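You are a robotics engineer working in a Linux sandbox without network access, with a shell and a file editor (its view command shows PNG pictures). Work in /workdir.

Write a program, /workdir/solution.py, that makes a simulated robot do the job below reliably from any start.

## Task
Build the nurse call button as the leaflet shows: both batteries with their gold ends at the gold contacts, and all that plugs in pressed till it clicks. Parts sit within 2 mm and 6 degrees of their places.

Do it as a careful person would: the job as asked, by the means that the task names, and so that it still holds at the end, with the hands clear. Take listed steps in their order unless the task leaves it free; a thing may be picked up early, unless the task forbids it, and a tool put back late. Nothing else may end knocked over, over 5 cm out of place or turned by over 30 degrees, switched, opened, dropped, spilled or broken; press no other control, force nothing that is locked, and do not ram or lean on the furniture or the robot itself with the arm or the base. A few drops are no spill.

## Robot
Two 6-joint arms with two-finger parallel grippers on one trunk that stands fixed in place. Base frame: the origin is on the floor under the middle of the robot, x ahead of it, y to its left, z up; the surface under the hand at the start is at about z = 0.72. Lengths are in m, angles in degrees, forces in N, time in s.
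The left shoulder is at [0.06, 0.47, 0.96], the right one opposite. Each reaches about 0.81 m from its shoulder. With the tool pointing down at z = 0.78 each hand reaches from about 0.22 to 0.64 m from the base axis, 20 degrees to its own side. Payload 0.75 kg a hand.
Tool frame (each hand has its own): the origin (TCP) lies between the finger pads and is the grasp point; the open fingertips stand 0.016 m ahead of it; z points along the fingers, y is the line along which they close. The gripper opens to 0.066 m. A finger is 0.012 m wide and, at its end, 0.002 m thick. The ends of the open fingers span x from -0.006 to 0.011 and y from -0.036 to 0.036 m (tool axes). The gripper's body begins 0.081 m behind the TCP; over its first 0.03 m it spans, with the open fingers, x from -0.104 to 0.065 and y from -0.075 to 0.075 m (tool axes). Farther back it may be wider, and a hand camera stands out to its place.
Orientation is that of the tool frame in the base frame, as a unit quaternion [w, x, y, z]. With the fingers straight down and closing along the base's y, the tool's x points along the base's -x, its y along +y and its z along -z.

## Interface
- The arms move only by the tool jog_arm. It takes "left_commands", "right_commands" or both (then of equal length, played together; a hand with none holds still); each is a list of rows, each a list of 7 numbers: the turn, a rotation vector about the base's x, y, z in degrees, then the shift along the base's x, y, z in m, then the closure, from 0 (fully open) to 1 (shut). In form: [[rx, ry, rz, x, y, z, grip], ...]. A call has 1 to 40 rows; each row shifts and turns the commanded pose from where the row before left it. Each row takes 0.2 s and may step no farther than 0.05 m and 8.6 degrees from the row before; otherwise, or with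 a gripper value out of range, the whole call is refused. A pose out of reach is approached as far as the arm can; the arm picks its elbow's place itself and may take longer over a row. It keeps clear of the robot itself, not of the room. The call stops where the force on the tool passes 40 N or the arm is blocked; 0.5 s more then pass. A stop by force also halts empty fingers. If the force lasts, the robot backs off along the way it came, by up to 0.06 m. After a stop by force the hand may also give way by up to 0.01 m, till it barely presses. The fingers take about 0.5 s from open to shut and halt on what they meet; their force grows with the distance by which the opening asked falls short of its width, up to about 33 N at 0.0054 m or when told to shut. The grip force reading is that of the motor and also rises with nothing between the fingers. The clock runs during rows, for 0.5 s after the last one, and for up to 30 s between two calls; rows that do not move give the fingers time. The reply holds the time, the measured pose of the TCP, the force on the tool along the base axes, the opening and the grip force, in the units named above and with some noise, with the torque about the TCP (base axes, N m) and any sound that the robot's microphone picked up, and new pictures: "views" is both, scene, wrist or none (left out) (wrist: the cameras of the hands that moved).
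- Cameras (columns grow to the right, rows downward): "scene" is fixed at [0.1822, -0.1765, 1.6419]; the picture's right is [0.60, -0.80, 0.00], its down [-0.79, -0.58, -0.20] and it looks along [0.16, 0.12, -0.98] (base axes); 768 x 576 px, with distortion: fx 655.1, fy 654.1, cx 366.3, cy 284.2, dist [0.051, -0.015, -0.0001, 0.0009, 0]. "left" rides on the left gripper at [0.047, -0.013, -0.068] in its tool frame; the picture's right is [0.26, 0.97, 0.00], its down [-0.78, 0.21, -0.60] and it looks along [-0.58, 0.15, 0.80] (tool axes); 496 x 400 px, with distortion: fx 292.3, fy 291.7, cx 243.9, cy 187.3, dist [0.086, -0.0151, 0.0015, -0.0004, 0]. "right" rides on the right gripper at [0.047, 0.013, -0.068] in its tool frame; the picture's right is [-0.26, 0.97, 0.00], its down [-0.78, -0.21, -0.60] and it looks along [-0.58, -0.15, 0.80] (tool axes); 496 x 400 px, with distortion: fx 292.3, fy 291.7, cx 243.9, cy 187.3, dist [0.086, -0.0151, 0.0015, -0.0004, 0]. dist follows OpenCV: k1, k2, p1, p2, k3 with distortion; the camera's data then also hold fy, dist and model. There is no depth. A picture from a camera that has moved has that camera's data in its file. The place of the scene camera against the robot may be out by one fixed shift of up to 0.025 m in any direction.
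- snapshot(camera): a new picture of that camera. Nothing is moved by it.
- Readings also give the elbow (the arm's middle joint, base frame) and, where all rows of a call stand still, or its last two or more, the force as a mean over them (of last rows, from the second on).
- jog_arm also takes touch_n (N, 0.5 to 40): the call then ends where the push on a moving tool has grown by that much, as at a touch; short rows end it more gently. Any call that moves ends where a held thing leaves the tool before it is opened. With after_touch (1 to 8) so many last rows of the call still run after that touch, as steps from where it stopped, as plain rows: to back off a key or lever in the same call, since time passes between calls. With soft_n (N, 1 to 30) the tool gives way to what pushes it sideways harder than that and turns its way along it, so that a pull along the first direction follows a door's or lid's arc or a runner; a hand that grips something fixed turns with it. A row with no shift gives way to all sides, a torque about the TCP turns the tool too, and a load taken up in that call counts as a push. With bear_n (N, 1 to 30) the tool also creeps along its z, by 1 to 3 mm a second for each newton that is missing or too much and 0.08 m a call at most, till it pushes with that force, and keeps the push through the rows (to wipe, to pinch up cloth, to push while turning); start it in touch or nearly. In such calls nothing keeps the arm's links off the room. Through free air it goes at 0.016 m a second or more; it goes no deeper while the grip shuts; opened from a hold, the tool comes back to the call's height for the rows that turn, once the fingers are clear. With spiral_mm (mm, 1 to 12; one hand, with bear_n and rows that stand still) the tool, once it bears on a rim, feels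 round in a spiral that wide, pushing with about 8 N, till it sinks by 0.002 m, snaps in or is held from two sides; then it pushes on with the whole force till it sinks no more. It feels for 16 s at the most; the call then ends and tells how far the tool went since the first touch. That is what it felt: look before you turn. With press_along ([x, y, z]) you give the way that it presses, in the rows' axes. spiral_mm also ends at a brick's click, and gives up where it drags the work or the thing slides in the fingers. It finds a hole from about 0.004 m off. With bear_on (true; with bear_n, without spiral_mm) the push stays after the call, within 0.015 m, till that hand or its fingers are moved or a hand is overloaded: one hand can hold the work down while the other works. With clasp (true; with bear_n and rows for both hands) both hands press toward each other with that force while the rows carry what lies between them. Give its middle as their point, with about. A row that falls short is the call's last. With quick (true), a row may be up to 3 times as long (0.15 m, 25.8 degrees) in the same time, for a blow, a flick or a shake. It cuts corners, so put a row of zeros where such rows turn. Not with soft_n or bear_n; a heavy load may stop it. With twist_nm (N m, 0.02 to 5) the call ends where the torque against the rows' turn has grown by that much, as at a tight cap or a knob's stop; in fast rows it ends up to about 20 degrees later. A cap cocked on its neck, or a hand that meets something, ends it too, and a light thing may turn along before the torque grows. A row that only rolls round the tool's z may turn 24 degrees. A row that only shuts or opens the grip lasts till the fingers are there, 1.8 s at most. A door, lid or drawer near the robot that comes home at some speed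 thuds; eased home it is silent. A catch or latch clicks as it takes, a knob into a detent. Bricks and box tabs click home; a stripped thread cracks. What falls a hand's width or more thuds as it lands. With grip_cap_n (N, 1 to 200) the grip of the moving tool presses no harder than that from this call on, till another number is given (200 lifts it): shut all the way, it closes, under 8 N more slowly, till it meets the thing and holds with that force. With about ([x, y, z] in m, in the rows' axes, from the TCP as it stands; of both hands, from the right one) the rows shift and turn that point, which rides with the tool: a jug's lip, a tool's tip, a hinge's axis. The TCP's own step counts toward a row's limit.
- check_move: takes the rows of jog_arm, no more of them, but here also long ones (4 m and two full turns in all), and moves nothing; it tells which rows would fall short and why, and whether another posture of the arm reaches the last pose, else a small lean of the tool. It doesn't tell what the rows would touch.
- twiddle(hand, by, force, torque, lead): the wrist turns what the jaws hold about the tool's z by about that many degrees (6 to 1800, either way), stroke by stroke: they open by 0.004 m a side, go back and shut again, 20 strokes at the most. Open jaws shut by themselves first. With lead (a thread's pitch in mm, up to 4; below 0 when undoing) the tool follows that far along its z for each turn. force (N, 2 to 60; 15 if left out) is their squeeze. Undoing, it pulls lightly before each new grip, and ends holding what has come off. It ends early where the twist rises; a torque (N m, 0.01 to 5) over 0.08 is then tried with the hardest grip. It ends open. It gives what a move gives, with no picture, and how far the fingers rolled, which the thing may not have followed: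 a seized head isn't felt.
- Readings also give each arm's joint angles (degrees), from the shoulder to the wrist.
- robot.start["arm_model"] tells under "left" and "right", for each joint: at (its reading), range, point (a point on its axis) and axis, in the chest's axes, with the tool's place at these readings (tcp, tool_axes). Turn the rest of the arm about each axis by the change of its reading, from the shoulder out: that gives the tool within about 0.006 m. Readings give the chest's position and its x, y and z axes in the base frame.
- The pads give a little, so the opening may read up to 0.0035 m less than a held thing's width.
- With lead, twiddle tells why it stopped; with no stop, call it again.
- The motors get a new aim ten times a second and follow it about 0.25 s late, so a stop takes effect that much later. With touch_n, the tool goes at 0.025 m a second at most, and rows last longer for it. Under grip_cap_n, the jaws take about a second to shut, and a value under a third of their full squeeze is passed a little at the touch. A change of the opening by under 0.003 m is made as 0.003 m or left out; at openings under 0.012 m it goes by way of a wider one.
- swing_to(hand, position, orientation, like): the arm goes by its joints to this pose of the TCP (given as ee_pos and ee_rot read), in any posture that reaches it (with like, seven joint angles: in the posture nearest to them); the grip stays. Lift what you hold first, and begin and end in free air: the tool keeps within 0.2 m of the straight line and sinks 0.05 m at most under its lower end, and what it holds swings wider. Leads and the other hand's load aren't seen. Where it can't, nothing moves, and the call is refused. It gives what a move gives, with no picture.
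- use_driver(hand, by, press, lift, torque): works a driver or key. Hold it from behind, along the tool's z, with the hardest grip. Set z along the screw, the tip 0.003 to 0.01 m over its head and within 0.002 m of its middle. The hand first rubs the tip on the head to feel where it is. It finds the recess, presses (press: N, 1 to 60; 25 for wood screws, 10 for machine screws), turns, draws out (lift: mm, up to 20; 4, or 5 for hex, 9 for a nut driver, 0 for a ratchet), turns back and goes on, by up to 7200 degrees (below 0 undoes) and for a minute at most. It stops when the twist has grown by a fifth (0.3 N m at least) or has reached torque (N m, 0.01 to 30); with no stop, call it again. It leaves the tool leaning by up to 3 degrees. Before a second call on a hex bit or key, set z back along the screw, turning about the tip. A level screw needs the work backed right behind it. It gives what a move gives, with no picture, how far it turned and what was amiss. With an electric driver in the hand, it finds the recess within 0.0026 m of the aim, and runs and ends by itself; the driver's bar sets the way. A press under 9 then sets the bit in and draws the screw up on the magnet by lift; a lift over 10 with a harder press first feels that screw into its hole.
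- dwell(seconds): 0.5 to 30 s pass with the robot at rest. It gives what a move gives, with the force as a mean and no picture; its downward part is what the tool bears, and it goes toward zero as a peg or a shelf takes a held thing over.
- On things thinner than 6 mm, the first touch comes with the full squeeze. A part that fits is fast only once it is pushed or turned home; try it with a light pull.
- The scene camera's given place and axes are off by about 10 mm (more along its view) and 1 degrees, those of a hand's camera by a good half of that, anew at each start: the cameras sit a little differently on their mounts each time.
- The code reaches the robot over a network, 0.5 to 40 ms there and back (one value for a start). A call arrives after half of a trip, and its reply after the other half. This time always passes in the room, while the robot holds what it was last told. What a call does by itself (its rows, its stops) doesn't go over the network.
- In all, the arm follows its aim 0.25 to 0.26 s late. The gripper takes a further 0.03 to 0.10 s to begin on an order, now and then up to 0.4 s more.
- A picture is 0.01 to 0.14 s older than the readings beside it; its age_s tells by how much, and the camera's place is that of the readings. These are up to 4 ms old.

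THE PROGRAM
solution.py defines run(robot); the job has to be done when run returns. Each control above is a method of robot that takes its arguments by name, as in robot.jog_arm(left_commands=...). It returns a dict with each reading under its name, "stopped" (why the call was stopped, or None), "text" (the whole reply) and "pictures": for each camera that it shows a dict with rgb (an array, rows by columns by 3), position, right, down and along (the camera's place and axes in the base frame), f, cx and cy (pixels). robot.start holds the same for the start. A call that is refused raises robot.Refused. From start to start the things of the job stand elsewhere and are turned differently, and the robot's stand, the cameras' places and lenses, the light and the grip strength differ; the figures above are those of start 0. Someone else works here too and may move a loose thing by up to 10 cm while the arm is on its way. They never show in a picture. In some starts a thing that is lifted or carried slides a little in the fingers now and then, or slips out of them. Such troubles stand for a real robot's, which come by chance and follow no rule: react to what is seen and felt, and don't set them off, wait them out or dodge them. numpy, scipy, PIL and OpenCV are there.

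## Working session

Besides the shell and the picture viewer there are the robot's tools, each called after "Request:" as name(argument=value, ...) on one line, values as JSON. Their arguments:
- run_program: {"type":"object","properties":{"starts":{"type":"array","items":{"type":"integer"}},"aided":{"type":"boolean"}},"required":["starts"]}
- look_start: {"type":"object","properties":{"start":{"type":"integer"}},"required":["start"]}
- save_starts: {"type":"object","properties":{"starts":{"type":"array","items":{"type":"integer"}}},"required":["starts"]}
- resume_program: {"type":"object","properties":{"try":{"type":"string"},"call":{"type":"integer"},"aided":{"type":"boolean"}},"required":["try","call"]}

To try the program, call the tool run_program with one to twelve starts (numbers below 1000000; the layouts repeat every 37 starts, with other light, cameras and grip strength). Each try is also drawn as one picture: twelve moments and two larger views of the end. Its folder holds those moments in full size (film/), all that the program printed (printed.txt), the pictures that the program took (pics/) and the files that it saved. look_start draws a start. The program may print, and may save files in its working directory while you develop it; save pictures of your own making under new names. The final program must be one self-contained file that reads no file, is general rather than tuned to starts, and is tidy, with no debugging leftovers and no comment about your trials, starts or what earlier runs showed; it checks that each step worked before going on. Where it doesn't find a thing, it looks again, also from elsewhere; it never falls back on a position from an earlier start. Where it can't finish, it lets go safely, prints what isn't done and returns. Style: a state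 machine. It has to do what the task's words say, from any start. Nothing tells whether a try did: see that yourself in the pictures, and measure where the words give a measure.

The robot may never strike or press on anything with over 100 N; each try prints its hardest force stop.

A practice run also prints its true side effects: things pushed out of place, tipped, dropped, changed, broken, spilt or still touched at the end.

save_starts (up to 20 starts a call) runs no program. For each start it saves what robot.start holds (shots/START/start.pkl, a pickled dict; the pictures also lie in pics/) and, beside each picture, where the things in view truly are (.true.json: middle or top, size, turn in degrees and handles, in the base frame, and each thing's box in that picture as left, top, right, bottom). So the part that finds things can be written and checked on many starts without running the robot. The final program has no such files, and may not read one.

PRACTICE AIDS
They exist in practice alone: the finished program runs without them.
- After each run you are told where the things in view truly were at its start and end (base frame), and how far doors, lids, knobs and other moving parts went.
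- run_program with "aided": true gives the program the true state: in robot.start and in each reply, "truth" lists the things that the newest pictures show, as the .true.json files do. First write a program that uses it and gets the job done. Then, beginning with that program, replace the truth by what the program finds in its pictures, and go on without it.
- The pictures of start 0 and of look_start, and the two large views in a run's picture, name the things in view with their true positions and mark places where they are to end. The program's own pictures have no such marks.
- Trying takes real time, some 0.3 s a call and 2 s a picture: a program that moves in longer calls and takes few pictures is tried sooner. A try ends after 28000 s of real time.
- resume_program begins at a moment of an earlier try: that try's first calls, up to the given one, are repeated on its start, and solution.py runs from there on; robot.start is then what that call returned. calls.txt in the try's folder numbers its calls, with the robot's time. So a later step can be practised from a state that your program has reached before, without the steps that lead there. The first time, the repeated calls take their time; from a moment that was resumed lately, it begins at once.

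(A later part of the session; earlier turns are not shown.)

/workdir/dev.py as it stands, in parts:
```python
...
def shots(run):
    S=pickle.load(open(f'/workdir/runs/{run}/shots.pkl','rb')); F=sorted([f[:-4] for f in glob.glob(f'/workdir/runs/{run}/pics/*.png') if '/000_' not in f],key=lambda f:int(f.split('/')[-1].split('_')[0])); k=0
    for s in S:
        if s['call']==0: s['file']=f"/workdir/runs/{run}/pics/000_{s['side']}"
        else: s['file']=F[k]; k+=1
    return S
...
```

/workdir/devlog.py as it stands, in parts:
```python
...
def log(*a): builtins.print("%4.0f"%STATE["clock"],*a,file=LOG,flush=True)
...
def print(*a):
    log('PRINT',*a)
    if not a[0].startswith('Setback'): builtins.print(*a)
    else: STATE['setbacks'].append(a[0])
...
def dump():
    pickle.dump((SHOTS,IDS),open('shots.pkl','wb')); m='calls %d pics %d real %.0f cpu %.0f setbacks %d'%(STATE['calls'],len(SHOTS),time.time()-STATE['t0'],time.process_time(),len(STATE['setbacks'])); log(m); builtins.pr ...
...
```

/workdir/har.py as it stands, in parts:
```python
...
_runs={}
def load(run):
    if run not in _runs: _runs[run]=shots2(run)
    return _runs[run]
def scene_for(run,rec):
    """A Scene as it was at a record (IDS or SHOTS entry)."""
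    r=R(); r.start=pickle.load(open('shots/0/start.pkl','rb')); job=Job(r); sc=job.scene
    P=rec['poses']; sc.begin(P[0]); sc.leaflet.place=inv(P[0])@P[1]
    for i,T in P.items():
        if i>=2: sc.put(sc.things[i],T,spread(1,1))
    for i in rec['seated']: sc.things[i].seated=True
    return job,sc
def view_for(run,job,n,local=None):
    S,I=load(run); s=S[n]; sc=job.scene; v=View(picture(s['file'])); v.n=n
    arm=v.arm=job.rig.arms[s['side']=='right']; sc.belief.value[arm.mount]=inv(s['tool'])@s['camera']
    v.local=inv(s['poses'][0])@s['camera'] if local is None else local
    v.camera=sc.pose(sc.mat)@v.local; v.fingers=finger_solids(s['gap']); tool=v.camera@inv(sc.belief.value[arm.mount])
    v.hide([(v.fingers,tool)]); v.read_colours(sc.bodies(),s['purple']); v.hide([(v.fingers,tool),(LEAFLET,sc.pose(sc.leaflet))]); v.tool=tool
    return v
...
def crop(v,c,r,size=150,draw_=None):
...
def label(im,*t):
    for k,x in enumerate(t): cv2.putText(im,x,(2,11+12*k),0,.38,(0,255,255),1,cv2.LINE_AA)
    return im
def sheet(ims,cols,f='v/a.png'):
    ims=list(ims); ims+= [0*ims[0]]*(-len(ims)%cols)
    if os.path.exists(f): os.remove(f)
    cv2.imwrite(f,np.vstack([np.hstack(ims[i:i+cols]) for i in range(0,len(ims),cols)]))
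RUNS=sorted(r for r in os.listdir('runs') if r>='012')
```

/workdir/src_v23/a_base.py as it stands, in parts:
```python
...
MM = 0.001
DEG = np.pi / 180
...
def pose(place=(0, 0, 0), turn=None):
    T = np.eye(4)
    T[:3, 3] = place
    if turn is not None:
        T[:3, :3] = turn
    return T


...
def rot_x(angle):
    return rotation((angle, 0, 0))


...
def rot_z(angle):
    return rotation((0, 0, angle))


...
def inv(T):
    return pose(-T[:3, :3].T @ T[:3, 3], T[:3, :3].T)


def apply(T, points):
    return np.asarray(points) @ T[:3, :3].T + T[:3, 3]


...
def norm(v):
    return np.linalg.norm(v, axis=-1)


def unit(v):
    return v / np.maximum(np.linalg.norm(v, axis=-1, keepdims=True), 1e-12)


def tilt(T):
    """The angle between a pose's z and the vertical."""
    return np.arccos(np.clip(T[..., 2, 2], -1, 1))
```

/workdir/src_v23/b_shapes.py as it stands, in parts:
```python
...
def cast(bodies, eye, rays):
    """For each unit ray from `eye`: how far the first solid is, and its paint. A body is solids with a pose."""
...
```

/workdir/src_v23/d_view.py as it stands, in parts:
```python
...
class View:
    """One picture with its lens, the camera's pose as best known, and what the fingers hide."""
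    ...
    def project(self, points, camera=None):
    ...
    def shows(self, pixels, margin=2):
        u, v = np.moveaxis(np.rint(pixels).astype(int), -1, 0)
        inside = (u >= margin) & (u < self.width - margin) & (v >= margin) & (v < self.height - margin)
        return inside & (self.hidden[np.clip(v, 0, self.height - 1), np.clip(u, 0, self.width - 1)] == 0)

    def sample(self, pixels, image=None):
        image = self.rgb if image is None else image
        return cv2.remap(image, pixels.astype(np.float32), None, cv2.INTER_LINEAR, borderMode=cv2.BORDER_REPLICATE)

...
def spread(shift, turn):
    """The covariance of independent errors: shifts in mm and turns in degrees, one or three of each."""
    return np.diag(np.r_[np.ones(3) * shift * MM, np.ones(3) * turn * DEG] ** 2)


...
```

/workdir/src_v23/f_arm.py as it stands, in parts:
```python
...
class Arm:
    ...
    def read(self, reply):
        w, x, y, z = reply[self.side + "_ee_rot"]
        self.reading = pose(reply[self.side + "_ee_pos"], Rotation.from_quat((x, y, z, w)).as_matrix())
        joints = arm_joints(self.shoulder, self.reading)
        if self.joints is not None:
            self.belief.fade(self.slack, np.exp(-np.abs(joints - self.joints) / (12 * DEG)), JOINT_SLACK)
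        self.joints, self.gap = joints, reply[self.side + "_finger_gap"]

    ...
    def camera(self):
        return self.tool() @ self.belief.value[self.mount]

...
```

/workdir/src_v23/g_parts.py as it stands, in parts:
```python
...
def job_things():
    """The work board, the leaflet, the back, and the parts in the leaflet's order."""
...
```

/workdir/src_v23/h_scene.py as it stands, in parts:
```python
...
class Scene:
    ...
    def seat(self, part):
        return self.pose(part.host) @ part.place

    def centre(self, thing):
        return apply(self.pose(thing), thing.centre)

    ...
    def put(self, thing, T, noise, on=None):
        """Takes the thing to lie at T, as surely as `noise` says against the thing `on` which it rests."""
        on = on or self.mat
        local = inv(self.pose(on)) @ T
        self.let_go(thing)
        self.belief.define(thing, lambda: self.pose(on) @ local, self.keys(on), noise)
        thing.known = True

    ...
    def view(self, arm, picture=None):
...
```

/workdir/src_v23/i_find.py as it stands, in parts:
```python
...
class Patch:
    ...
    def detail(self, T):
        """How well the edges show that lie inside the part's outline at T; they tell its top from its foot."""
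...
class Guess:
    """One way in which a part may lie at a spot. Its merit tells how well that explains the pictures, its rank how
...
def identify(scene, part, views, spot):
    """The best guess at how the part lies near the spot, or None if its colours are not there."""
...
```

```bash
cd /workdir && export OMP_NUM_THREADS=1 OPENBLAS_NUM_THREADS=1 && cat > t66.py <<'E'
from har import *
import multiprocessing as mp
NM=[t.name for t in job_things()]; RAD=[t.radius for t in job_things()]
def cases():
    out=[]; rng=np.random.default_rng(0)
    for run in [r for r in RUNS if r>='025' and os.path.exists(f'runs/{r}/shots.pkl')]:
        try: S,I=load(run)
        except Exception as e: continue
        per={}
        for k,r in enumerate(I):
            name=NM[r['part']]
            if name not in r['truth'] or 'back' not in r['truth'] or 2 not in r['poses'] or name not in('key','lens','buzzer','switch','lamp'): continue
            b=r['truth']['back'][0]; U=pose((*b['centre'][:2],.729),rot_z(b['yaw']*DEG)); M=r['poses'][2]@inv(U)
            t=min(r['truth'][name],key=lambda t:norm(apply(M,t['centre'])-r['spot'])); c=apply(M,t['centre']); d=norm((c-r['spot'])[:2]); rad=RAD[r['part']]
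            cm=apply(inv(r['poses'][0]),c); far=norm(cm-r['views'][0][1][:3,3])
            if d>.008+.4*rad or (len(r['views'])==1 and far>.175+rad): continue
            kind='up' if t['tilt']<8 else 'flip' if t['tilt']>150 else 'odd'
            per.setdefault((name,kind,len(r['views'])),[]).append((run,k,name,kind,c,t['tilt']))
        for (name,kind,nv),L in per.items():
            n=40 if kind=='flip' else int(rng.random()<(.3 if kind=='odd' or nv>1 else .3 if name in('key','lens') else .12))
            out+=[L[i] for i in sorted(rng.permutation(len(L))[:n])]
        import har; har._runs.clear()
    return out
def work(c):
    run,k,name,kind,true,tl=c; r=load(run)[1][k]; job,sc=scene_for(run,r); p=sc.things[r['part']]
    V=[view_for(run,job,*v) for v in r['views']]; G=[]; old=Guess.refine
    def rf(self):
        old(self); G.append((tilt(self.pose)/DEG,self.merit,np.mean([p.detail(T) for p,T in zip(self.patches,self.poses)]),(self.centre()-true)/MM,self.oddness,self.rank)); return self
    Guess.refine=rf; best=identify(sc,p,V,r['spot']); Guess.refine=old
    return c,len(V),G,best and (tilt(best.pose)/DEG,best.merit,(best.centre()-true)/MM)
if __name__=='__main__':
    if not os.path.exists('t66c.pkl'): pickle.dump(cases(),open('t66c.pkl','wb'))
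    C=pickle.load(open('t66c.pkl','rb')); C=[c for c in C if len(sys.argv)<3 or c[2] in sys.argv[2:]]
    import collections; print(sorted(collections.Counter(c[2:4] for c in C).items()),flush=True)
    with mp.Pool(2) as P: R_=P.map(work,C,4)
    pickle.dump(R_,open(f't66_{sys.argv[1]}.pkl','wb'))
E
time timeout 570 python t66.py a
```

```text
[(('buzzer', 'flip'), 2), (('buzzer', 'odd'), 1), (('buzzer', 'up'), 23), (('key', 'flip'), 22), (('key', 'odd'), 10), (('key', 'up'), 17), (('lamp', 'odd'), 9), (('lamp', 'up'), 15), (('lens', 'flip'), 21), (('lens', 'odd'), 11), (('lens', 'up'), 28), (('switch', 'odd'), 1), (('switch', 'up'), 15)]multiprocessing.pool.RemoteTraceback: 
"""
Traceback (most recent call last):
  File "/workdir/t66.py", line 26, in work
    V=[view_for(run,job,*v) for v in r['views']]; G=[]; old=Guess.refine
       ~~~~~~~~^^^^^^^^^^^^
  File "/workdir/har.py", line 22, in view_for
    v.hide([(v.fingers,tool)]); v.read_colours(sc.bodies(),s['purple']); v.hide([(v.fingers,tool),(LEAFLET,sc.pose(sc.leaflet))]); v.tool=tool
                                               ~~~~~~~~~^^
  File "/workdir/src/h_scene.py", line 36, in bodies
    return [(t.solids, self.pose(t)) for t in self.things if t.known and t not in without] + [(PLATFORM, pose())]
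                       ~~~~~~~~~^^^
  File "/workdir/src/h_scene.py", line 20, in pose
    return self.seat(thing)
           ~~~~~~~~~^^^^^^^
  File "/workdir/src/h_scene.py", line 27, in seat
    return self.pose(part.host) @ part.place
           ~~~~~~~~~^^^^^^^^^^^
  File "/workdir/src/h_scene.py", line 21, in pose
    return thing.holder.tool() @ self.belief.value[thing] if thing.holder else self.belief.value[thing]
                                                                               ~~~~~~~~~~~~~~~~~^^^^^^^
KeyError: <dev.Thing object at 0x7f851af6cb90>
"""

The above exception was the direct cause of the following exception:

Traceback (most recent call last):
  File "/workdir/t66.py", line 35, in <module>
    with mp.Pool(2) as P: R_=P.map(work,C,4)
                             ~~~~~^^^^^^^^^^
KeyError: <dev.Thing object at 0x7f8525c7df90>

real	3m44.698s
user	7m17.440s
sys	0m2.363s
```

```bash
cd /workdir && export OMP_NUM_THREADS=1 OPENBLAS_NUM_THREADS=1 && python - <<'E'
s=open('har.py').read()
s=s.replace("    for i in rec['seated']: sc.things[i].seated=True","    if 3 not in P and rec['seated']: sc.put(sc.things[3],sc.seat(sc.things[3]),spread(1,1))\n    for i in rec['seated']: sc.things[i].seated=True")
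open('har.py','w').write(s)
E
time timeout 570 python t66.py a; cat > t67.py <<'E'
import pickle,sys,numpy as np,collections
R=pickle.load(open(f't66_{sys.argv[1]}.pkl','rb'))
for w in (0,1,1.5,2,2.5,3,4,6):
    ok=collections.defaultdict(list)
    for c,nv,G,b in R:
        if not G: continue
        g=max(G,key=lambda g:g[1]+w*g[2]); ok[c[2],c[3]].append(abs(g[0]-c[5])<20)
    print(w,' '.join('%s.%s %d/%d'%(k[0][:3],k[1],sum(v),len(v)) for k,v in sorted(ok.items())), sum(map(sum,ok.values())))
E
python t67.py a
```

```text
[(('buzzer', 'flip'), 2), (('buzzer', 'odd'), 1), (('buzzer', 'up'), 23), (('key', 'flip'), 22), (('key', 'odd'), 10), (('key', 'up'), 17), (('lamp', 'odd'), 9), (('lamp', 'up'), 15), (('lens', 'flip'), 21), (('lens', 'odd'), 11), (('lens', 'up'), 28), (('switch', 'odd'), 1), (('switch', 'up'), 15)]
0 buz.flip 1/2 buz.odd 1/1 buz.up 23/23 key.flip 0/22 key.odd 9/10 key.up 17/17 lam.odd 9/9 lam.up 14/15 len.flip 0/21 len.odd 10/10 len.up 28/28 swi.odd 1/1 swi.up 14/14 127
1 buz.flip 1/2 buz.odd 1/1 buz.up 23/23 key.flip 9/22 key.odd 9/10 key.up 17/17 lam.odd 9/9 lam.up 14/15 len.flip 4/21 len.odd 10/10 len.up 25/28 swi.odd 1/1 swi.up 14/14 137
1.5 buz.flip 1/2 buz.odd 1/1 buz.up 23/23 key.flip 14/22 key.odd 9/10 key.up 17/17 lam.odd 9/9 lam.up 14/15 len.flip 5/21 len.odd 9/10 len.up 20/28 swi.odd 1/1 swi.up 14/14 137
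2 buz.flip 1/2 buz.odd 1/1 buz.up 23/23 key.flip 18/22 key.odd 8/10 key.up 15/17 lam.odd 9/9 lam.up 14/15 len.flip 7/21 len.odd 6/10 len.up 13/28 swi.odd 1/1 swi.up 14/14 130
2.5 buz.flip 0/2 buz.odd 1/1 buz.up 23/23 key.flip 19/22 key.odd 8/10 key.up 12/17 lam.odd 9/9 lam.up 14/15 len.flip 8/21 len.odd 6/10 len.up 9/28 swi.odd 1/1 swi.up 14/14 124
3 buz.flip 0/2 buz.odd 1/1 buz.up 23/23 key.flip 19/22 key.odd 8/10 key.up 10/17 lam.odd 9/9 lam.up 14/15 len.flip 8/21 len.odd 5/10 len.up 6/28 swi.odd 1/1 swi.up 14/14 118
4 buz.flip 0/2 buz.odd 1/1 buz.up 23/23 key.flip 19/22 key.odd 8/10 key.up 6/17 lam.odd 9/9 lam.up 13/15 len.flip 8/21 len.odd 5/10 len.up 4/28 swi.odd 1/1 swi.up 14/14 111
6 buz.flip 0/2 buz.odd 1/1 buz.up 23/23 key.flip 21/22 key.odd 6/10 key.up 5/17 lam.odd 7/9 lam.up 13/15 len.flip 9/21 len.odd 5/10 len.up 1/28 swi.odd 1/1 swi.up 14/14 106
real	4m9.075s
user	8m6.832s
sys	0m2.221s
```

```bash
cd /workdir && export OMP_NUM_THREADS=1 OPENBLAS_NUM_THREADS=1 && cat > t68.py <<'E'
from har import *
R=pickle.load(open('t66_a.pkl','rb'))
import collections
print(collections.Counter((c[0],c[2]) for c,*_ in R if c[3]=='flip'))
ims=[]
for kind in ('flip','up'):
    L=[r for r in R if r[0][2]=='lens' and r[0][3]==kind]
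    n=0
    for c,nv,G,b in L:
        run,k=c[:2]; r=load(run)[1][k]; job,sc=scene_for(run,r)
        for v in r['views']:
            if n<24:
                V=view_for(run,job,*v); ims.append(label(crop(V,c[4],.018,125),'%s %d'%(kind,c[5]),'-> %d'%(b[0] if b else -1))); n+=1
sheet(ims,8)
E
python t68.py
```

```text
Counter({('046_start175', 'key'): 22, ('029_start11', 'lens'): 21, ('036_start3', 'buzzer'): 2})
```

View /workdir/v/a.png

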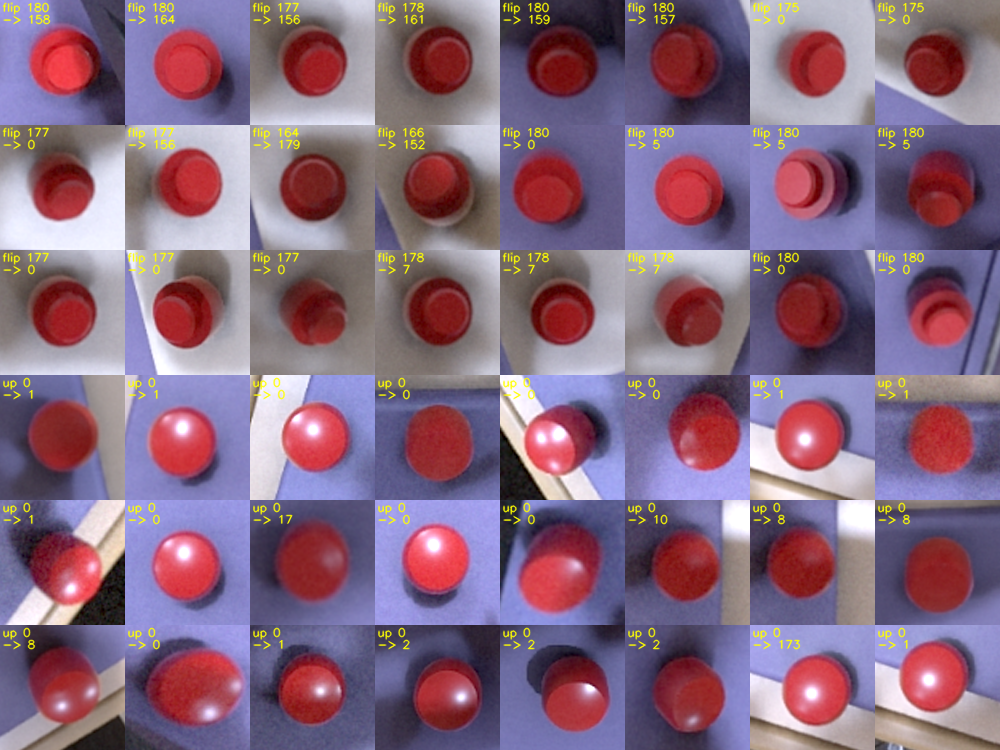

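```bash
cd /workdir && export OMP_NUM_THREADS=1 OPENBLAS_NUM_THREADS=1 && cat > t69.py <<'E'
from har import *
import multiprocessing as mp
NM=[t.name for t in job_things()]; RAD=[t.radius for t in job_things()]
def cases():
    out=[]; rng=np.random.default_rng(0)
    for run in [r for r in RUNS if r>='025' and os.path.exists(f'runs/{r}/shots.pkl')]:
        try: S,I=load(run)
        except Exception as e: continue
        per={}
        for k,r in enumerate(I):
            name=NM[r['part']]
            if name not in r['truth'] or 'back' not in r['truth'] or 2 not in r['poses'] or name not in('key','lens'): continue
            b=r['truth']['back'][0]; U=pose((*b['centre'][:2],.729),rot_z(b['yaw']*DEG)); M=r['poses'][2]@inv(U)
            t=min(r['truth'][name],key=lambda t:norm(apply(M,t['centre'])-r['spot'])); c=apply(M,t['centre']); d=norm((c-r['spot'])[:2]); rad=RAD[r['part']]
            cm=apply(inv(r['poses'][0]),c); far=norm(cm-r['views'][0][1][:3,3])
            if d>.008+.4*rad or (len(r['views'])==1 and far>.175+rad): continue
            kind='up' if t['tilt']<30 else 'flip' if t['tilt']>150 else 'odd'
            if kind!='odd': per.setdefault((name,kind,len(r['views'])),[]).append((run,k,name,kind,c,t['tilt']))
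        for (name,kind,nv),L in per.items():
            n=40 if kind=='flip' else int(rng.random()<(.7 if nv>1 else .5))
            out+=[L[i] for i in sorted(rng.permutation(len(L))[:n])]
        import har; har._runs.clear()
    return out
def work(c):
    run,k,name,kind,true,tl=c; r=load(run)[1][k]; job,sc=scene_for(run,r); p=sc.things[r['part']]
    V=[view_for(run,job,*v) for v in r['views']]; G=[]; old=Guess.refine
    def rf(self):
        old(self)
        if self not in G: G.append(self)
        return self
    Guess.refine=rf; best=identify(sc,p,V,r['spot']); Guess.refine=old
    out=[]
    for g in G: out.append(dict(pose=g.pose,poses=g.poses,merit=g.merit,rank=g.rank,odd=g.oddness,sure=g.sure,views=[V.index(q.view) for q in g.patches]))
    W=[]
    for v in V:
        w=View.__new__(View); w.__dict__={k:v.__dict__[k] for k in ('height','width','focal','centre','lens','camera','hidden')}; w.rgb=v.rgb.astype(np.uint8); w.own=(v.unlike[p.paints[0]]*255).astype(np.uint8); W.append(w.__dict__)
    return c,out,W
if __name__=='__main__':
    C=cases()
    import collections; print(sorted(collections.Counter(c[2:4] for c in C).items()),flush=True)
    with mp.Pool(2) as P: R_=P.map(work,C,4)
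    pickle.dump(R_,open(f't69.pkl','wb'))
E
time timeout 575 python t69.py
```

```text
[(('key', 'flip'), 22), (('key', 'up'), 50), (('lens', 'flip'), 21), (('lens', 'up'), 50)]
real	4m1.557s
user	7m31.680s
sys	0m2.481s
```

```bash
cd /workdir && export OMP_NUM_THREADS=1 OPENBLAS_NUM_THREADS=1 && cat > t70.py <<'E'
from har import *
R_=pickle.load(open('t69.pkl','rb')); TH={t.name:t for t in job_things()}
def mk(d):
    v=View.__new__(View); v.__dict__=dict(d); v.rgb=v.rgb.astype(np.float32); return v
def stem_sign(view,part,T,opt):
    """T: the part with its foot toward the camera."""
    r=part.solids[0].half[0]; a=np.linspace(0,2*np.pi,40,endpoint=False); ring=np.c_[np.cos(a),np.sin(a),0*a]
    d,far,q,reach,ch=opt
    sh=np.stack(np.meshgrid(*[np.arange(-reach,reach+.1,.5)]*2,[0]),-1).reshape(-1,1,3)*MM
    L=[];own=[]
    img=np.log(cv2.GaussianBlur(view.rgb[...,0] if ch==0 else view.rgb.mean(2) if ch==1 else view.rgb[...,0]-.5*view.rgb[...,1:].sum(2),(0,0),.6).clip(0)+8)
    for o in (-far,-d,d):
        px=view.project(apply(T,sh+ring*(r+o*MM))); L.append(view.sample(px,img))
    px=view.project(apply(T,ring*(r+2.2*MM)))
    eye=view.camera[:3,3]; ok=(cast([(part.solids,T)],eye,unit(apply(T,ring*(r+2*MM))-eye))[1]>=0)&view.shows(px)
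    if ok.sum()<8: return np.nan
    e=(L[1]-L[2]-np.abs(L[0]-L[1]))[:,ok]
    return np.percentile(e,q,axis=1).max()
def flipped(part,T): return T@pose(part.centre)@pose(turn=rot_x(np.pi))@pose(-part.centre)
for opt in [(.9,2.7,50,1.5,0),(.9,2.7,30,1.5,0),(1.1,3,50,1.5,0),(.7,2.1,50,1.5,0),(.9,2.7,50,2.5,0),(.9,2.7,50,1.5,1),(.9,2.7,50,1.5,2),(.9,.9,30,1.5,0),(.9,.9,15,1.5,0),(.9,2.7,70,1.5,0)]:
    S={}
    for c,G,W in R_:
        if not G: continue
        part=TH[c[2]]; g=max(G,key=lambda g:g['rank']); t=tilt(g['pose'])/DEG
        if 35<t<145: continue
        s=[stem_sign(mk(W[i]),part,T if t>90 else flipped(part,T),opt) for i,T in zip(g['views'],g['poses'])]
        S.setdefault((c[2],c[3],len(s)>1),[]).append(np.nanmean(s))
    print(opt,' | '.join('%s %s%d n%d %s'%(k[0],k[1],1+2*k[2],len(v),' '.join('%.0f'%(100*x) for x in np.nanpercentile(v,(0,10,50) if k[1]=='flip' else (50,90,100)))) for k,v in sorted(S.items())))
E
time python t70.py 2>&1 | grep -v Warn
```

```text
(0.9, 2.7, 50, 1.5, 0) key flip1 n16 4 8 16 | key flip3 n6 12 13 17 | key up1 n30 0 1 1 | key up3 n20 0 0 1 | lens flip1 n13 7 10 15 | lens flip3 n8 11 11 18 | lens up1 n33 15 23 41 | lens up3 n16 13 21 22
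(0.9, 2.7, 30, 1.5, 0) key flip1 n16 -4 1 7 | key flip3 n6 4 6 11 | key up1 n30 -0 0 1 | key up3 n20 -1 -0 -0 | lens flip1 n13 -2 5 11 | lens flip3 n8 4 4 13 | lens up1 n33 3 13 28 | lens up3 n16 8 13 15
(1.1, 3, 50, 1.5, 0) key flip1 n16 4 8 18 | key flip3 n6 14 15 19 | key up1 n30 1 1 2 | key up3 n20 1 1 1 | lens flip1 n13 11 12 20 | lens flip3 n8 13 14 21 | lens up1 n33 21 28 50 | lens up3 n16 18 26 28
(0.7, 2.1, 50, 1.5, 0) key flip1 n16 4 6 11 | key flip3 n6 9 10 14 | key up1 n30 0 1 1 | key up3 n20 -0 0 0 | lens flip1 n13 4 8 14 | lens flip3 n8 8 8 13 | lens up1 n33 9 17 30 | lens up3 n16 9 17 17
(0.9, 2.7, 50, 2.5, 0) key flip1 n16 4 8 16 | key flip3 n6 13 13 18 | key up1 n30 1 1 4 | key up3 n20 1 2 3 | lens flip1 n13 12 15 19 | lens flip3 n8 13 14 20 | lens up1 n33 24 36 53 | lens up3 n16 22 29 31
(0.9, 2.7, 50, 1.5, 1) key flip1 n16 2 6 19 | key flip3 n6 6 9 20 | key up1 n30 -0 2 6 | key up3 n20 -0 0 1 | lens flip1 n13 -1 -0 20 | lens flip3 n8 2 5 25 | lens up1 n33 5 21 40 | lens up3 n16 9 19 24
(0.9, 2.7, 50, 1.5, 2) key flip1 n16 5 6 14 | key flip3 n6 9 10 12 | key up1 n30 0 1 2 | key up3 n20 -2 0 1 | lens flip1 n13 11 11 16 | lens flip3 n8 14 14 15 | lens up1 n33 14 29 37 | lens up3 n16 10 18 20
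(0.9, 0.9, 30, 1.5, 0) key flip1 n16 2 6 11 | key flip3 n6 8 9 15 | key up1 n30 1 2 3 | key up3 n20 1 2 2 | lens flip1 n13 9 11 17 | lens flip3 n8 9 13 19 | lens up1 n33 5 17 33 | lens up3 n16 12 18 19
(0.9, 0.9, 15, 1.5, 0) key flip1 n16 -3 -1 7 | key flip3 n6 4 4 8 | key up1 n30 0 1 2 | key up3 n20 -1 1 1 | lens flip1 n13 6 7 12 | lens flip3 n8 2 8 15 | lens up1 n33 2 11 24 | lens up3 n16 6 12 13
(0.9, 2.7, 70, 1.5, 0) key flip1 n16 13 14 26 | key flip3 n6 22 25 28 | key up1 n30 1 2 4 | key up3 n20 1 2 3 | lens flip1 n13 13 17 21 | lens flip3 n8 16 17 23 | lens up1 n33 33 40 53 | lens up3 n16 23 33 39
real	0m12.976s
user	0m12.705s
sys	0m0.224s
```

```bash
cd /workdir && export OMP_NUM_THREADS=1 OPENBLAS_NUM_THREADS=1 && cat > t71.py <<'E'
exec(open('t70.py').read().split('for opt in')[0])
ims=[]
for kind in ('up','flip'):
  n=0
  for c,G,W in R_:
    if not G or c[2]!='lens' or c[3]!=kind or n>=18: continue
    part=TH[c[2]]; g=max(G,key=lambda g:g['rank']); t=tilt(g['pose'])/DEG
    for i,T in zip(g['views'],g['poses']):
        if n>=18: break
        v=mk(W[i]); F=T if t>90 else flipped(part,T); s=stem_sign(v,part,F,(.9,2.7,50,1.5,0)); cc=apply(T,part.centre); size=170; r=.014
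        im=crop(v,cc,r,size); px=v.project(cc); w=max(int(r*v.focal[0]/norm(cc-v.camera[:3,3])),8); k=size/(2*w)
        a=np.linspace(0,2*np.pi,20,endpoint=False)
        for p in v.project(apply(F,np.c_[np.cos(a),np.sin(a),0*a]*.006)): q=(p-px)*k+size/2; cv2.circle(im,(int(q[0]*16),int(q[1]*16)),14,(0,255,0),-1,cv2.LINE_AA,4)
        ims.append(label(im,'%s t%d %.2f'%(kind,t,s))); n+=1
sheet(ims,6)
E
python t71.py
```

```text
(no output)
```

View /workdir/v/a.png

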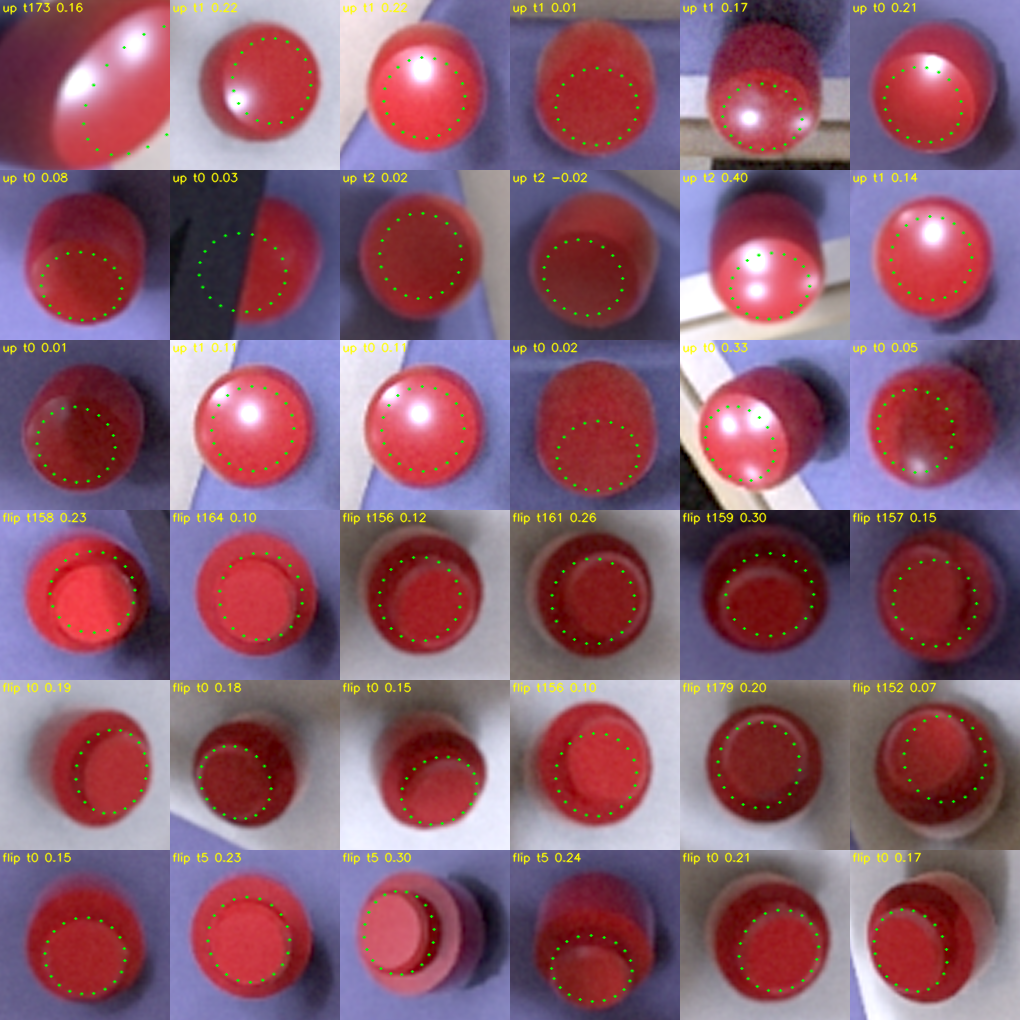

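```bash
cd /workdir && export OMP_NUM_THREADS=1 OPENBLAS_NUM_THREADS=1 && cat > t72.py <<'E'
exec(open('t70.py').read().split('def stem_sign')[0])
def flipped(part,T): return T@pose(part.centre)@pose(turn=rot_x(np.pi))@pose(-part.centre)
def prof(view,part,T,radii,reach,d,q,mode):
    a=np.linspace(0,2*np.pi,36,endpoint=False); ring=np.c_[np.cos(a),np.sin(a),0*a]
    sh=np.stack(np.meshgrid(*[np.arange(-reach,reach+.1,.5)]*2,[0]),-1).reshape(-1,1,3)*MM
    img=np.log(cv2.GaussianBlur(view.rgb[...,0],(0,0),.6)+8); out=[]
    for r in radii:
        P=[view.project(apply(T,sh+ring*(r+o)*MM)) for o in (-d,d,d+.8)]
        L=[view.sample(p,img) for p in P[:2]]
        on=(view.sample(P[2],view.own)<128)&view.shows(P[2])
        e=np.clip(L[0]-L[1],-.1,.15) if mode==0 else np.clip(L[0]-L[1],-.06,.06) if mode==1 else np.clip(L[0]-L[1],-.3,.3)
        out.append((e*on).mean(1).max())
    return np.array(out)
np.set_printoptions(precision=0,suppress=True,linewidth=200)
radii=np.arange(4,8.6,.5); print(radii*10)
for opt in [(2.5,.6,50,0),(2.5,.6,50,1)]:
    S={}
    for c,G,W in R_:
        if not G or c[2]!='lens': continue
        part=TH[c[2]]; g=max(G,key=lambda g:g['rank']); t=tilt(g['pose'])/DEG
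        if 35<t<145: continue
        s=[prof(mk(W[i]),part,T if t>90 else flipped(part,T),radii,*opt) for i,T in zip(g['views'],g['poses'])]
        S.setdefault((c[3],len(s)>1),[]).append(np.mean(s,0))
    for k,v in sorted(S.items()):
        print(opt,k); print(1000*np.percentile(v,(0,20,50,80,100),axis=0))
E
python t72.py
```

```text
[40. 45. 50. 55. 60. 65. 70. 75. 80. 85.]
(2.5, 0.6, 50, 0) ('flip', False)
[[ 57.  58.  59.  61.  55.  48.  40.  32.  28.  20.]
 [ 65.  72.  77.  75.  81.  65.  53.  48.  37.  31.]
 [ 72.  79.  89.  98. 106.  80.  63.  51.  44.  38.]
 [ 84.  89. 107. 117. 109.  91.  68.  53.  46.  41.]
 [108. 112. 142. 146. 131. 105.  76.  56.  49.  46.]]
(2.5, 0.6, 50, 0) ('flip', True)
[[ 43.  47.  56.  54.  48.  46.  42.  36.  32.  28.]
 [ 60.  64.  66.  67.  66.  55.  47.  42.  36.  30.]
 [ 68.  70.  74.  72.  72.  62.  50.  43.  38.  33.]
 [ 78.  82.  87.  93.  84.  71.  60.  50.  43.  35.]
 [ 86.  89.  96. 102.  91.  82.  63.  50.  44.  39.]]
(2.5, 0.6, 50, 0) ('up', False)
[[  5.   7.   8.   7.   9.  10.  17.  21.  16.  17.]
 [ 36.  41.  41.  45.  48.  53.  47.  36.  30.  26.]
 [ 48.  54.  58.  56.  59.  65.  64.  43.  38.  33.]
 [ 67.  65.  66.  66.  71.  74.  71.  56.  46.  42.]
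 [ 89.  90.  96.  95. 100. 101. 108.  77.  58.  54.]]
(2.5, 0.6, 50, 0) ('up', True)
[[34. 31. 36. 40. 39. 36. 31. 36. 31. 29.]
 [38. 43. 48. 51. 54. 57. 56. 46. 41. 38.]
 [46. 48. 52. 59. 60. 65. 64. 51. 43. 38.]
 [51. 52. 57. 64. 67. 69. 68. 55. 47. 43.]
 [53. 58. 66. 65. 76. 86. 83. 69. 59. 53.]]
(2.5, 0.6, 50, 1) ('flip', False)
[[28. 33. 32. 29. 27. 24. 22. 17. 15.  9.]
 [34. 35. 38. 40. 39. 32. 27. 22. 19. 16.]
 [36. 42. 47. 50. 48. 39. 30. 24. 21. 18.]
 [43. 45. 55. 56. 55. 45. 32. 25. 22. 20.]
 [58. 58. 60. 60. 60. 55. 34. 28. 23. 21.]]
(2.5, 0.6, 50, 1) ('flip', True)
[[26. 27. 28. 29. 24. 23. 23. 19. 17. 15.]
 [30. 34. 34. 33. 35. 27. 24. 21. 18. 15.]
 [37. 38. 39. 38. 36. 31. 25. 21. 19. 16.]
 [40. 44. 46. 46. 41. 32. 28. 24. 20. 16.]
 [41. 46. 52. 53. 42. 39. 31. 25. 20. 18.]]
(2.5, 0.6, 50, 1) ('up', False)
[[ 5.  7.  7.  7.  4.  7.  9. 15. 12. 11.]
 [21. 24. 23. 27. 26. 25. 25. 20. 16. 14.]
 [32. 32. 32. 31. 31. 38. 29. 22. 18. 17.]
 [39. 38. 37. 34. 36. 45. 36. 24. 22. 19.]
 [52. 54. 58. 59. 59. 59. 54. 42. 32. 28.]]
(2.5, 0.6, 50, 1) ('up', True)
[[21. 19. 20. 19. 19. 19. 16. 20. 18. 17.]
 [25. 27. 27. 28. 29. 34. 32. 26. 22. 20.]
 [30. 29. 29. 32. 32. 37. 35. 28. 25. 22.]
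 [32. 31. 32. 35. 37. 40. 37. 30. 26. 23.]
 [33. 34. 34. 35. 39. 44. 42. 36. 31. 29.]]
```

```bash
cd /workdir && export OMP_NUM_THREADS=1 OPENBLAS_NUM_THREADS=1 && cat > t73.py <<'E'
exec(open('t70.py').read().split('def stem_sign')[0])
def flipped(part,T): return T@pose(part.centre)@pose(turn=rot_x(np.pi))@pose(-part.centre)
def sign(view,part,T,r1,r2,reach,d,clip,sub):
    a=np.linspace(0,2*np.pi,36,endpoint=False); ring=np.c_[np.cos(a),np.sin(a),0*a]
    sh=np.stack(np.meshgrid(*[np.arange(-reach,reach+.1,.5)]*2,[0]),-1).reshape(-1,1,3)*MM
    img=np.log(cv2.GaussianBlur(view.rgb[...,0],(0,0),.6)+8); out=[]
    for r in part.solids[0].half[0]/MM+np.array([r1,r2]):
        P=[view.project(apply(T,sh+ring*(r+o)*MM)) for o in (-d,d,d+.8,-3*d)]
        L=[view.sample(p,img) for p in P]
        on=(view.sample(P[2],view.own)<128)&view.shows(P[2])
        e=np.clip(L[0]-L[1]-sub*np.maximum(L[3]-L[0],0),-clip,clip)
        out.append((e*on).mean(1).max()/clip)
    return out
import itertools
CASES=[]
for c,G,W in R_:
    if not G: continue
    part=TH[c[2]]; g=max(G,key=lambda g:g['rank']); t=tilt(g['pose'])/DEG
    if 35<t<145: continue
    CASES.append((c,part,[(mk(W[i]),T if t>90 else flipped(part,T)) for i,T in zip(g['views'],g['poses'])]))
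if __name__=='__main__':
  for opt in [(-.4,1.1,2.5,.6,.15,0),(-.4,1.1,2.5,.6,.15,1),(-.4,1.1,2.5,.6,.08,1),(-.4,1.1,2.5,.6,.25,1),(-.6,1,2.5,.6,.12,1),(-.6,1,2.5,.6,.12,2),(-.3,1,2.5,.45,.1,1),(-.4,.9,2.5,.8,.15,1),(-.4,1.1,3.5,.6,.12,1)]:
    S={}
    for c,part,VT in CASES: S.setdefault((c[2],c[3],len(VT)>1),[]).append(np.mean([sign(v,part,T,*opt) for v,T in VT],0))
    for w in (1,):
        print(opt,' | '.join('%s %s%d %s'%(k[0],k[1],1+2*k[2],' '.join('%.0f'%(100*x) for x in np.nanpercentile(np.array(v)@(1,-w),(0,15,50) if k[1]=='flip' else (50,90,100)))) for k,v in sorted(S.items())))
E
python t73.py
```

```text
(-0.4, 1.1, 2.5, 0.6, 0.15, 0) key flip1 -8 3 26 | key flip3 -1 8 16 | key up1 -5 1 6 | key up3 -1 1 2 | lens flip1 8 15 31 | lens flip3 7 7 16 | lens up1 -1 7 13 | lens up3 0 4 6
(-0.4, 1.1, 2.5, 0.6, 0.15, 1) key flip1 7 17 39 | key flip3 17 19 25 | key up1 -3 -0 1 | key up3 -1 1 3 | lens flip1 -3 13 25 | lens flip3 6 7 14 | lens up1 -7 5 9 | lens up3 -6 -0 1
(-0.4, 1.1, 2.5, 0.6, 0.08, 1) key flip1 6 28 45 | key flip3 23 25 34 | key up1 -5 -0 1 | key up3 -2 1 2 | lens flip1 5 17 35 | lens flip3 8 9 21 | lens up1 -11 4 14 | lens up3 -6 -1 0
(-0.4, 1.1, 2.5, 0.6, 0.25, 1) key flip1 9 15 27 | key flip3 13 14 19 | key up1 -2 0 0 | key up3 -1 1 2 | lens flip1 -3 9 18 | lens flip3 4 5 9 | lens up1 -4 3 4 | lens up3 -4 -0 2
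(-0.6, 1, 2.5, 0.6, 0.12, 1) key flip1 10 17 44 | key flip3 9 15 27 | key up1 -4 1 5 | key up3 -1 1 3 | lens flip1 -1 1 30 | lens flip3 6 9 19 | lens up1 -13 0 5 | lens up3 -10 0 2
(-0.6, 1, 2.5, 0.6, 0.12, 2) key flip1 7 22 45 | key flip3 22 24 28 | key up1 -1 2 6 | key up3 -1 2 2 | lens flip1 -4 -0 25 | lens flip3 -0 8 15 | lens up1 -11 -3 7 | lens up3 -8 -2 3
(-0.3, 1, 2.5, 0.45, 0.1, 1) key flip1 8 18 35 | key flip3 20 20 24 | key up1 -2 -0 0 | key up3 -2 1 2 | lens flip1 0 15 23 | lens flip3 6 6 13 | lens up1 -18 2 7 | lens up3 -12 -3 -1
(-0.4, 0.9, 2.5, 0.8, 0.15, 1) key flip1 4 9 33 | key flip3 5 13 19 | key up1 -3 3 8 | key up3 -1 2 4 | lens flip1 3 14 32 | lens flip3 4 11 19 | lens up1 -4 5 16 | lens up3 -6 2 3
(-0.4, 1.1, 3.5, 0.6, 0.12, 1) key flip1 4 18 42 | key flip3 15 16 25 | key up1 -3 -1 6 | key up3 -1 1 3 | lens flip1 -1 15 26 | lens flip3 6 8 18 | lens up1 -8 6 11 | lens up3 -3 1 3
```

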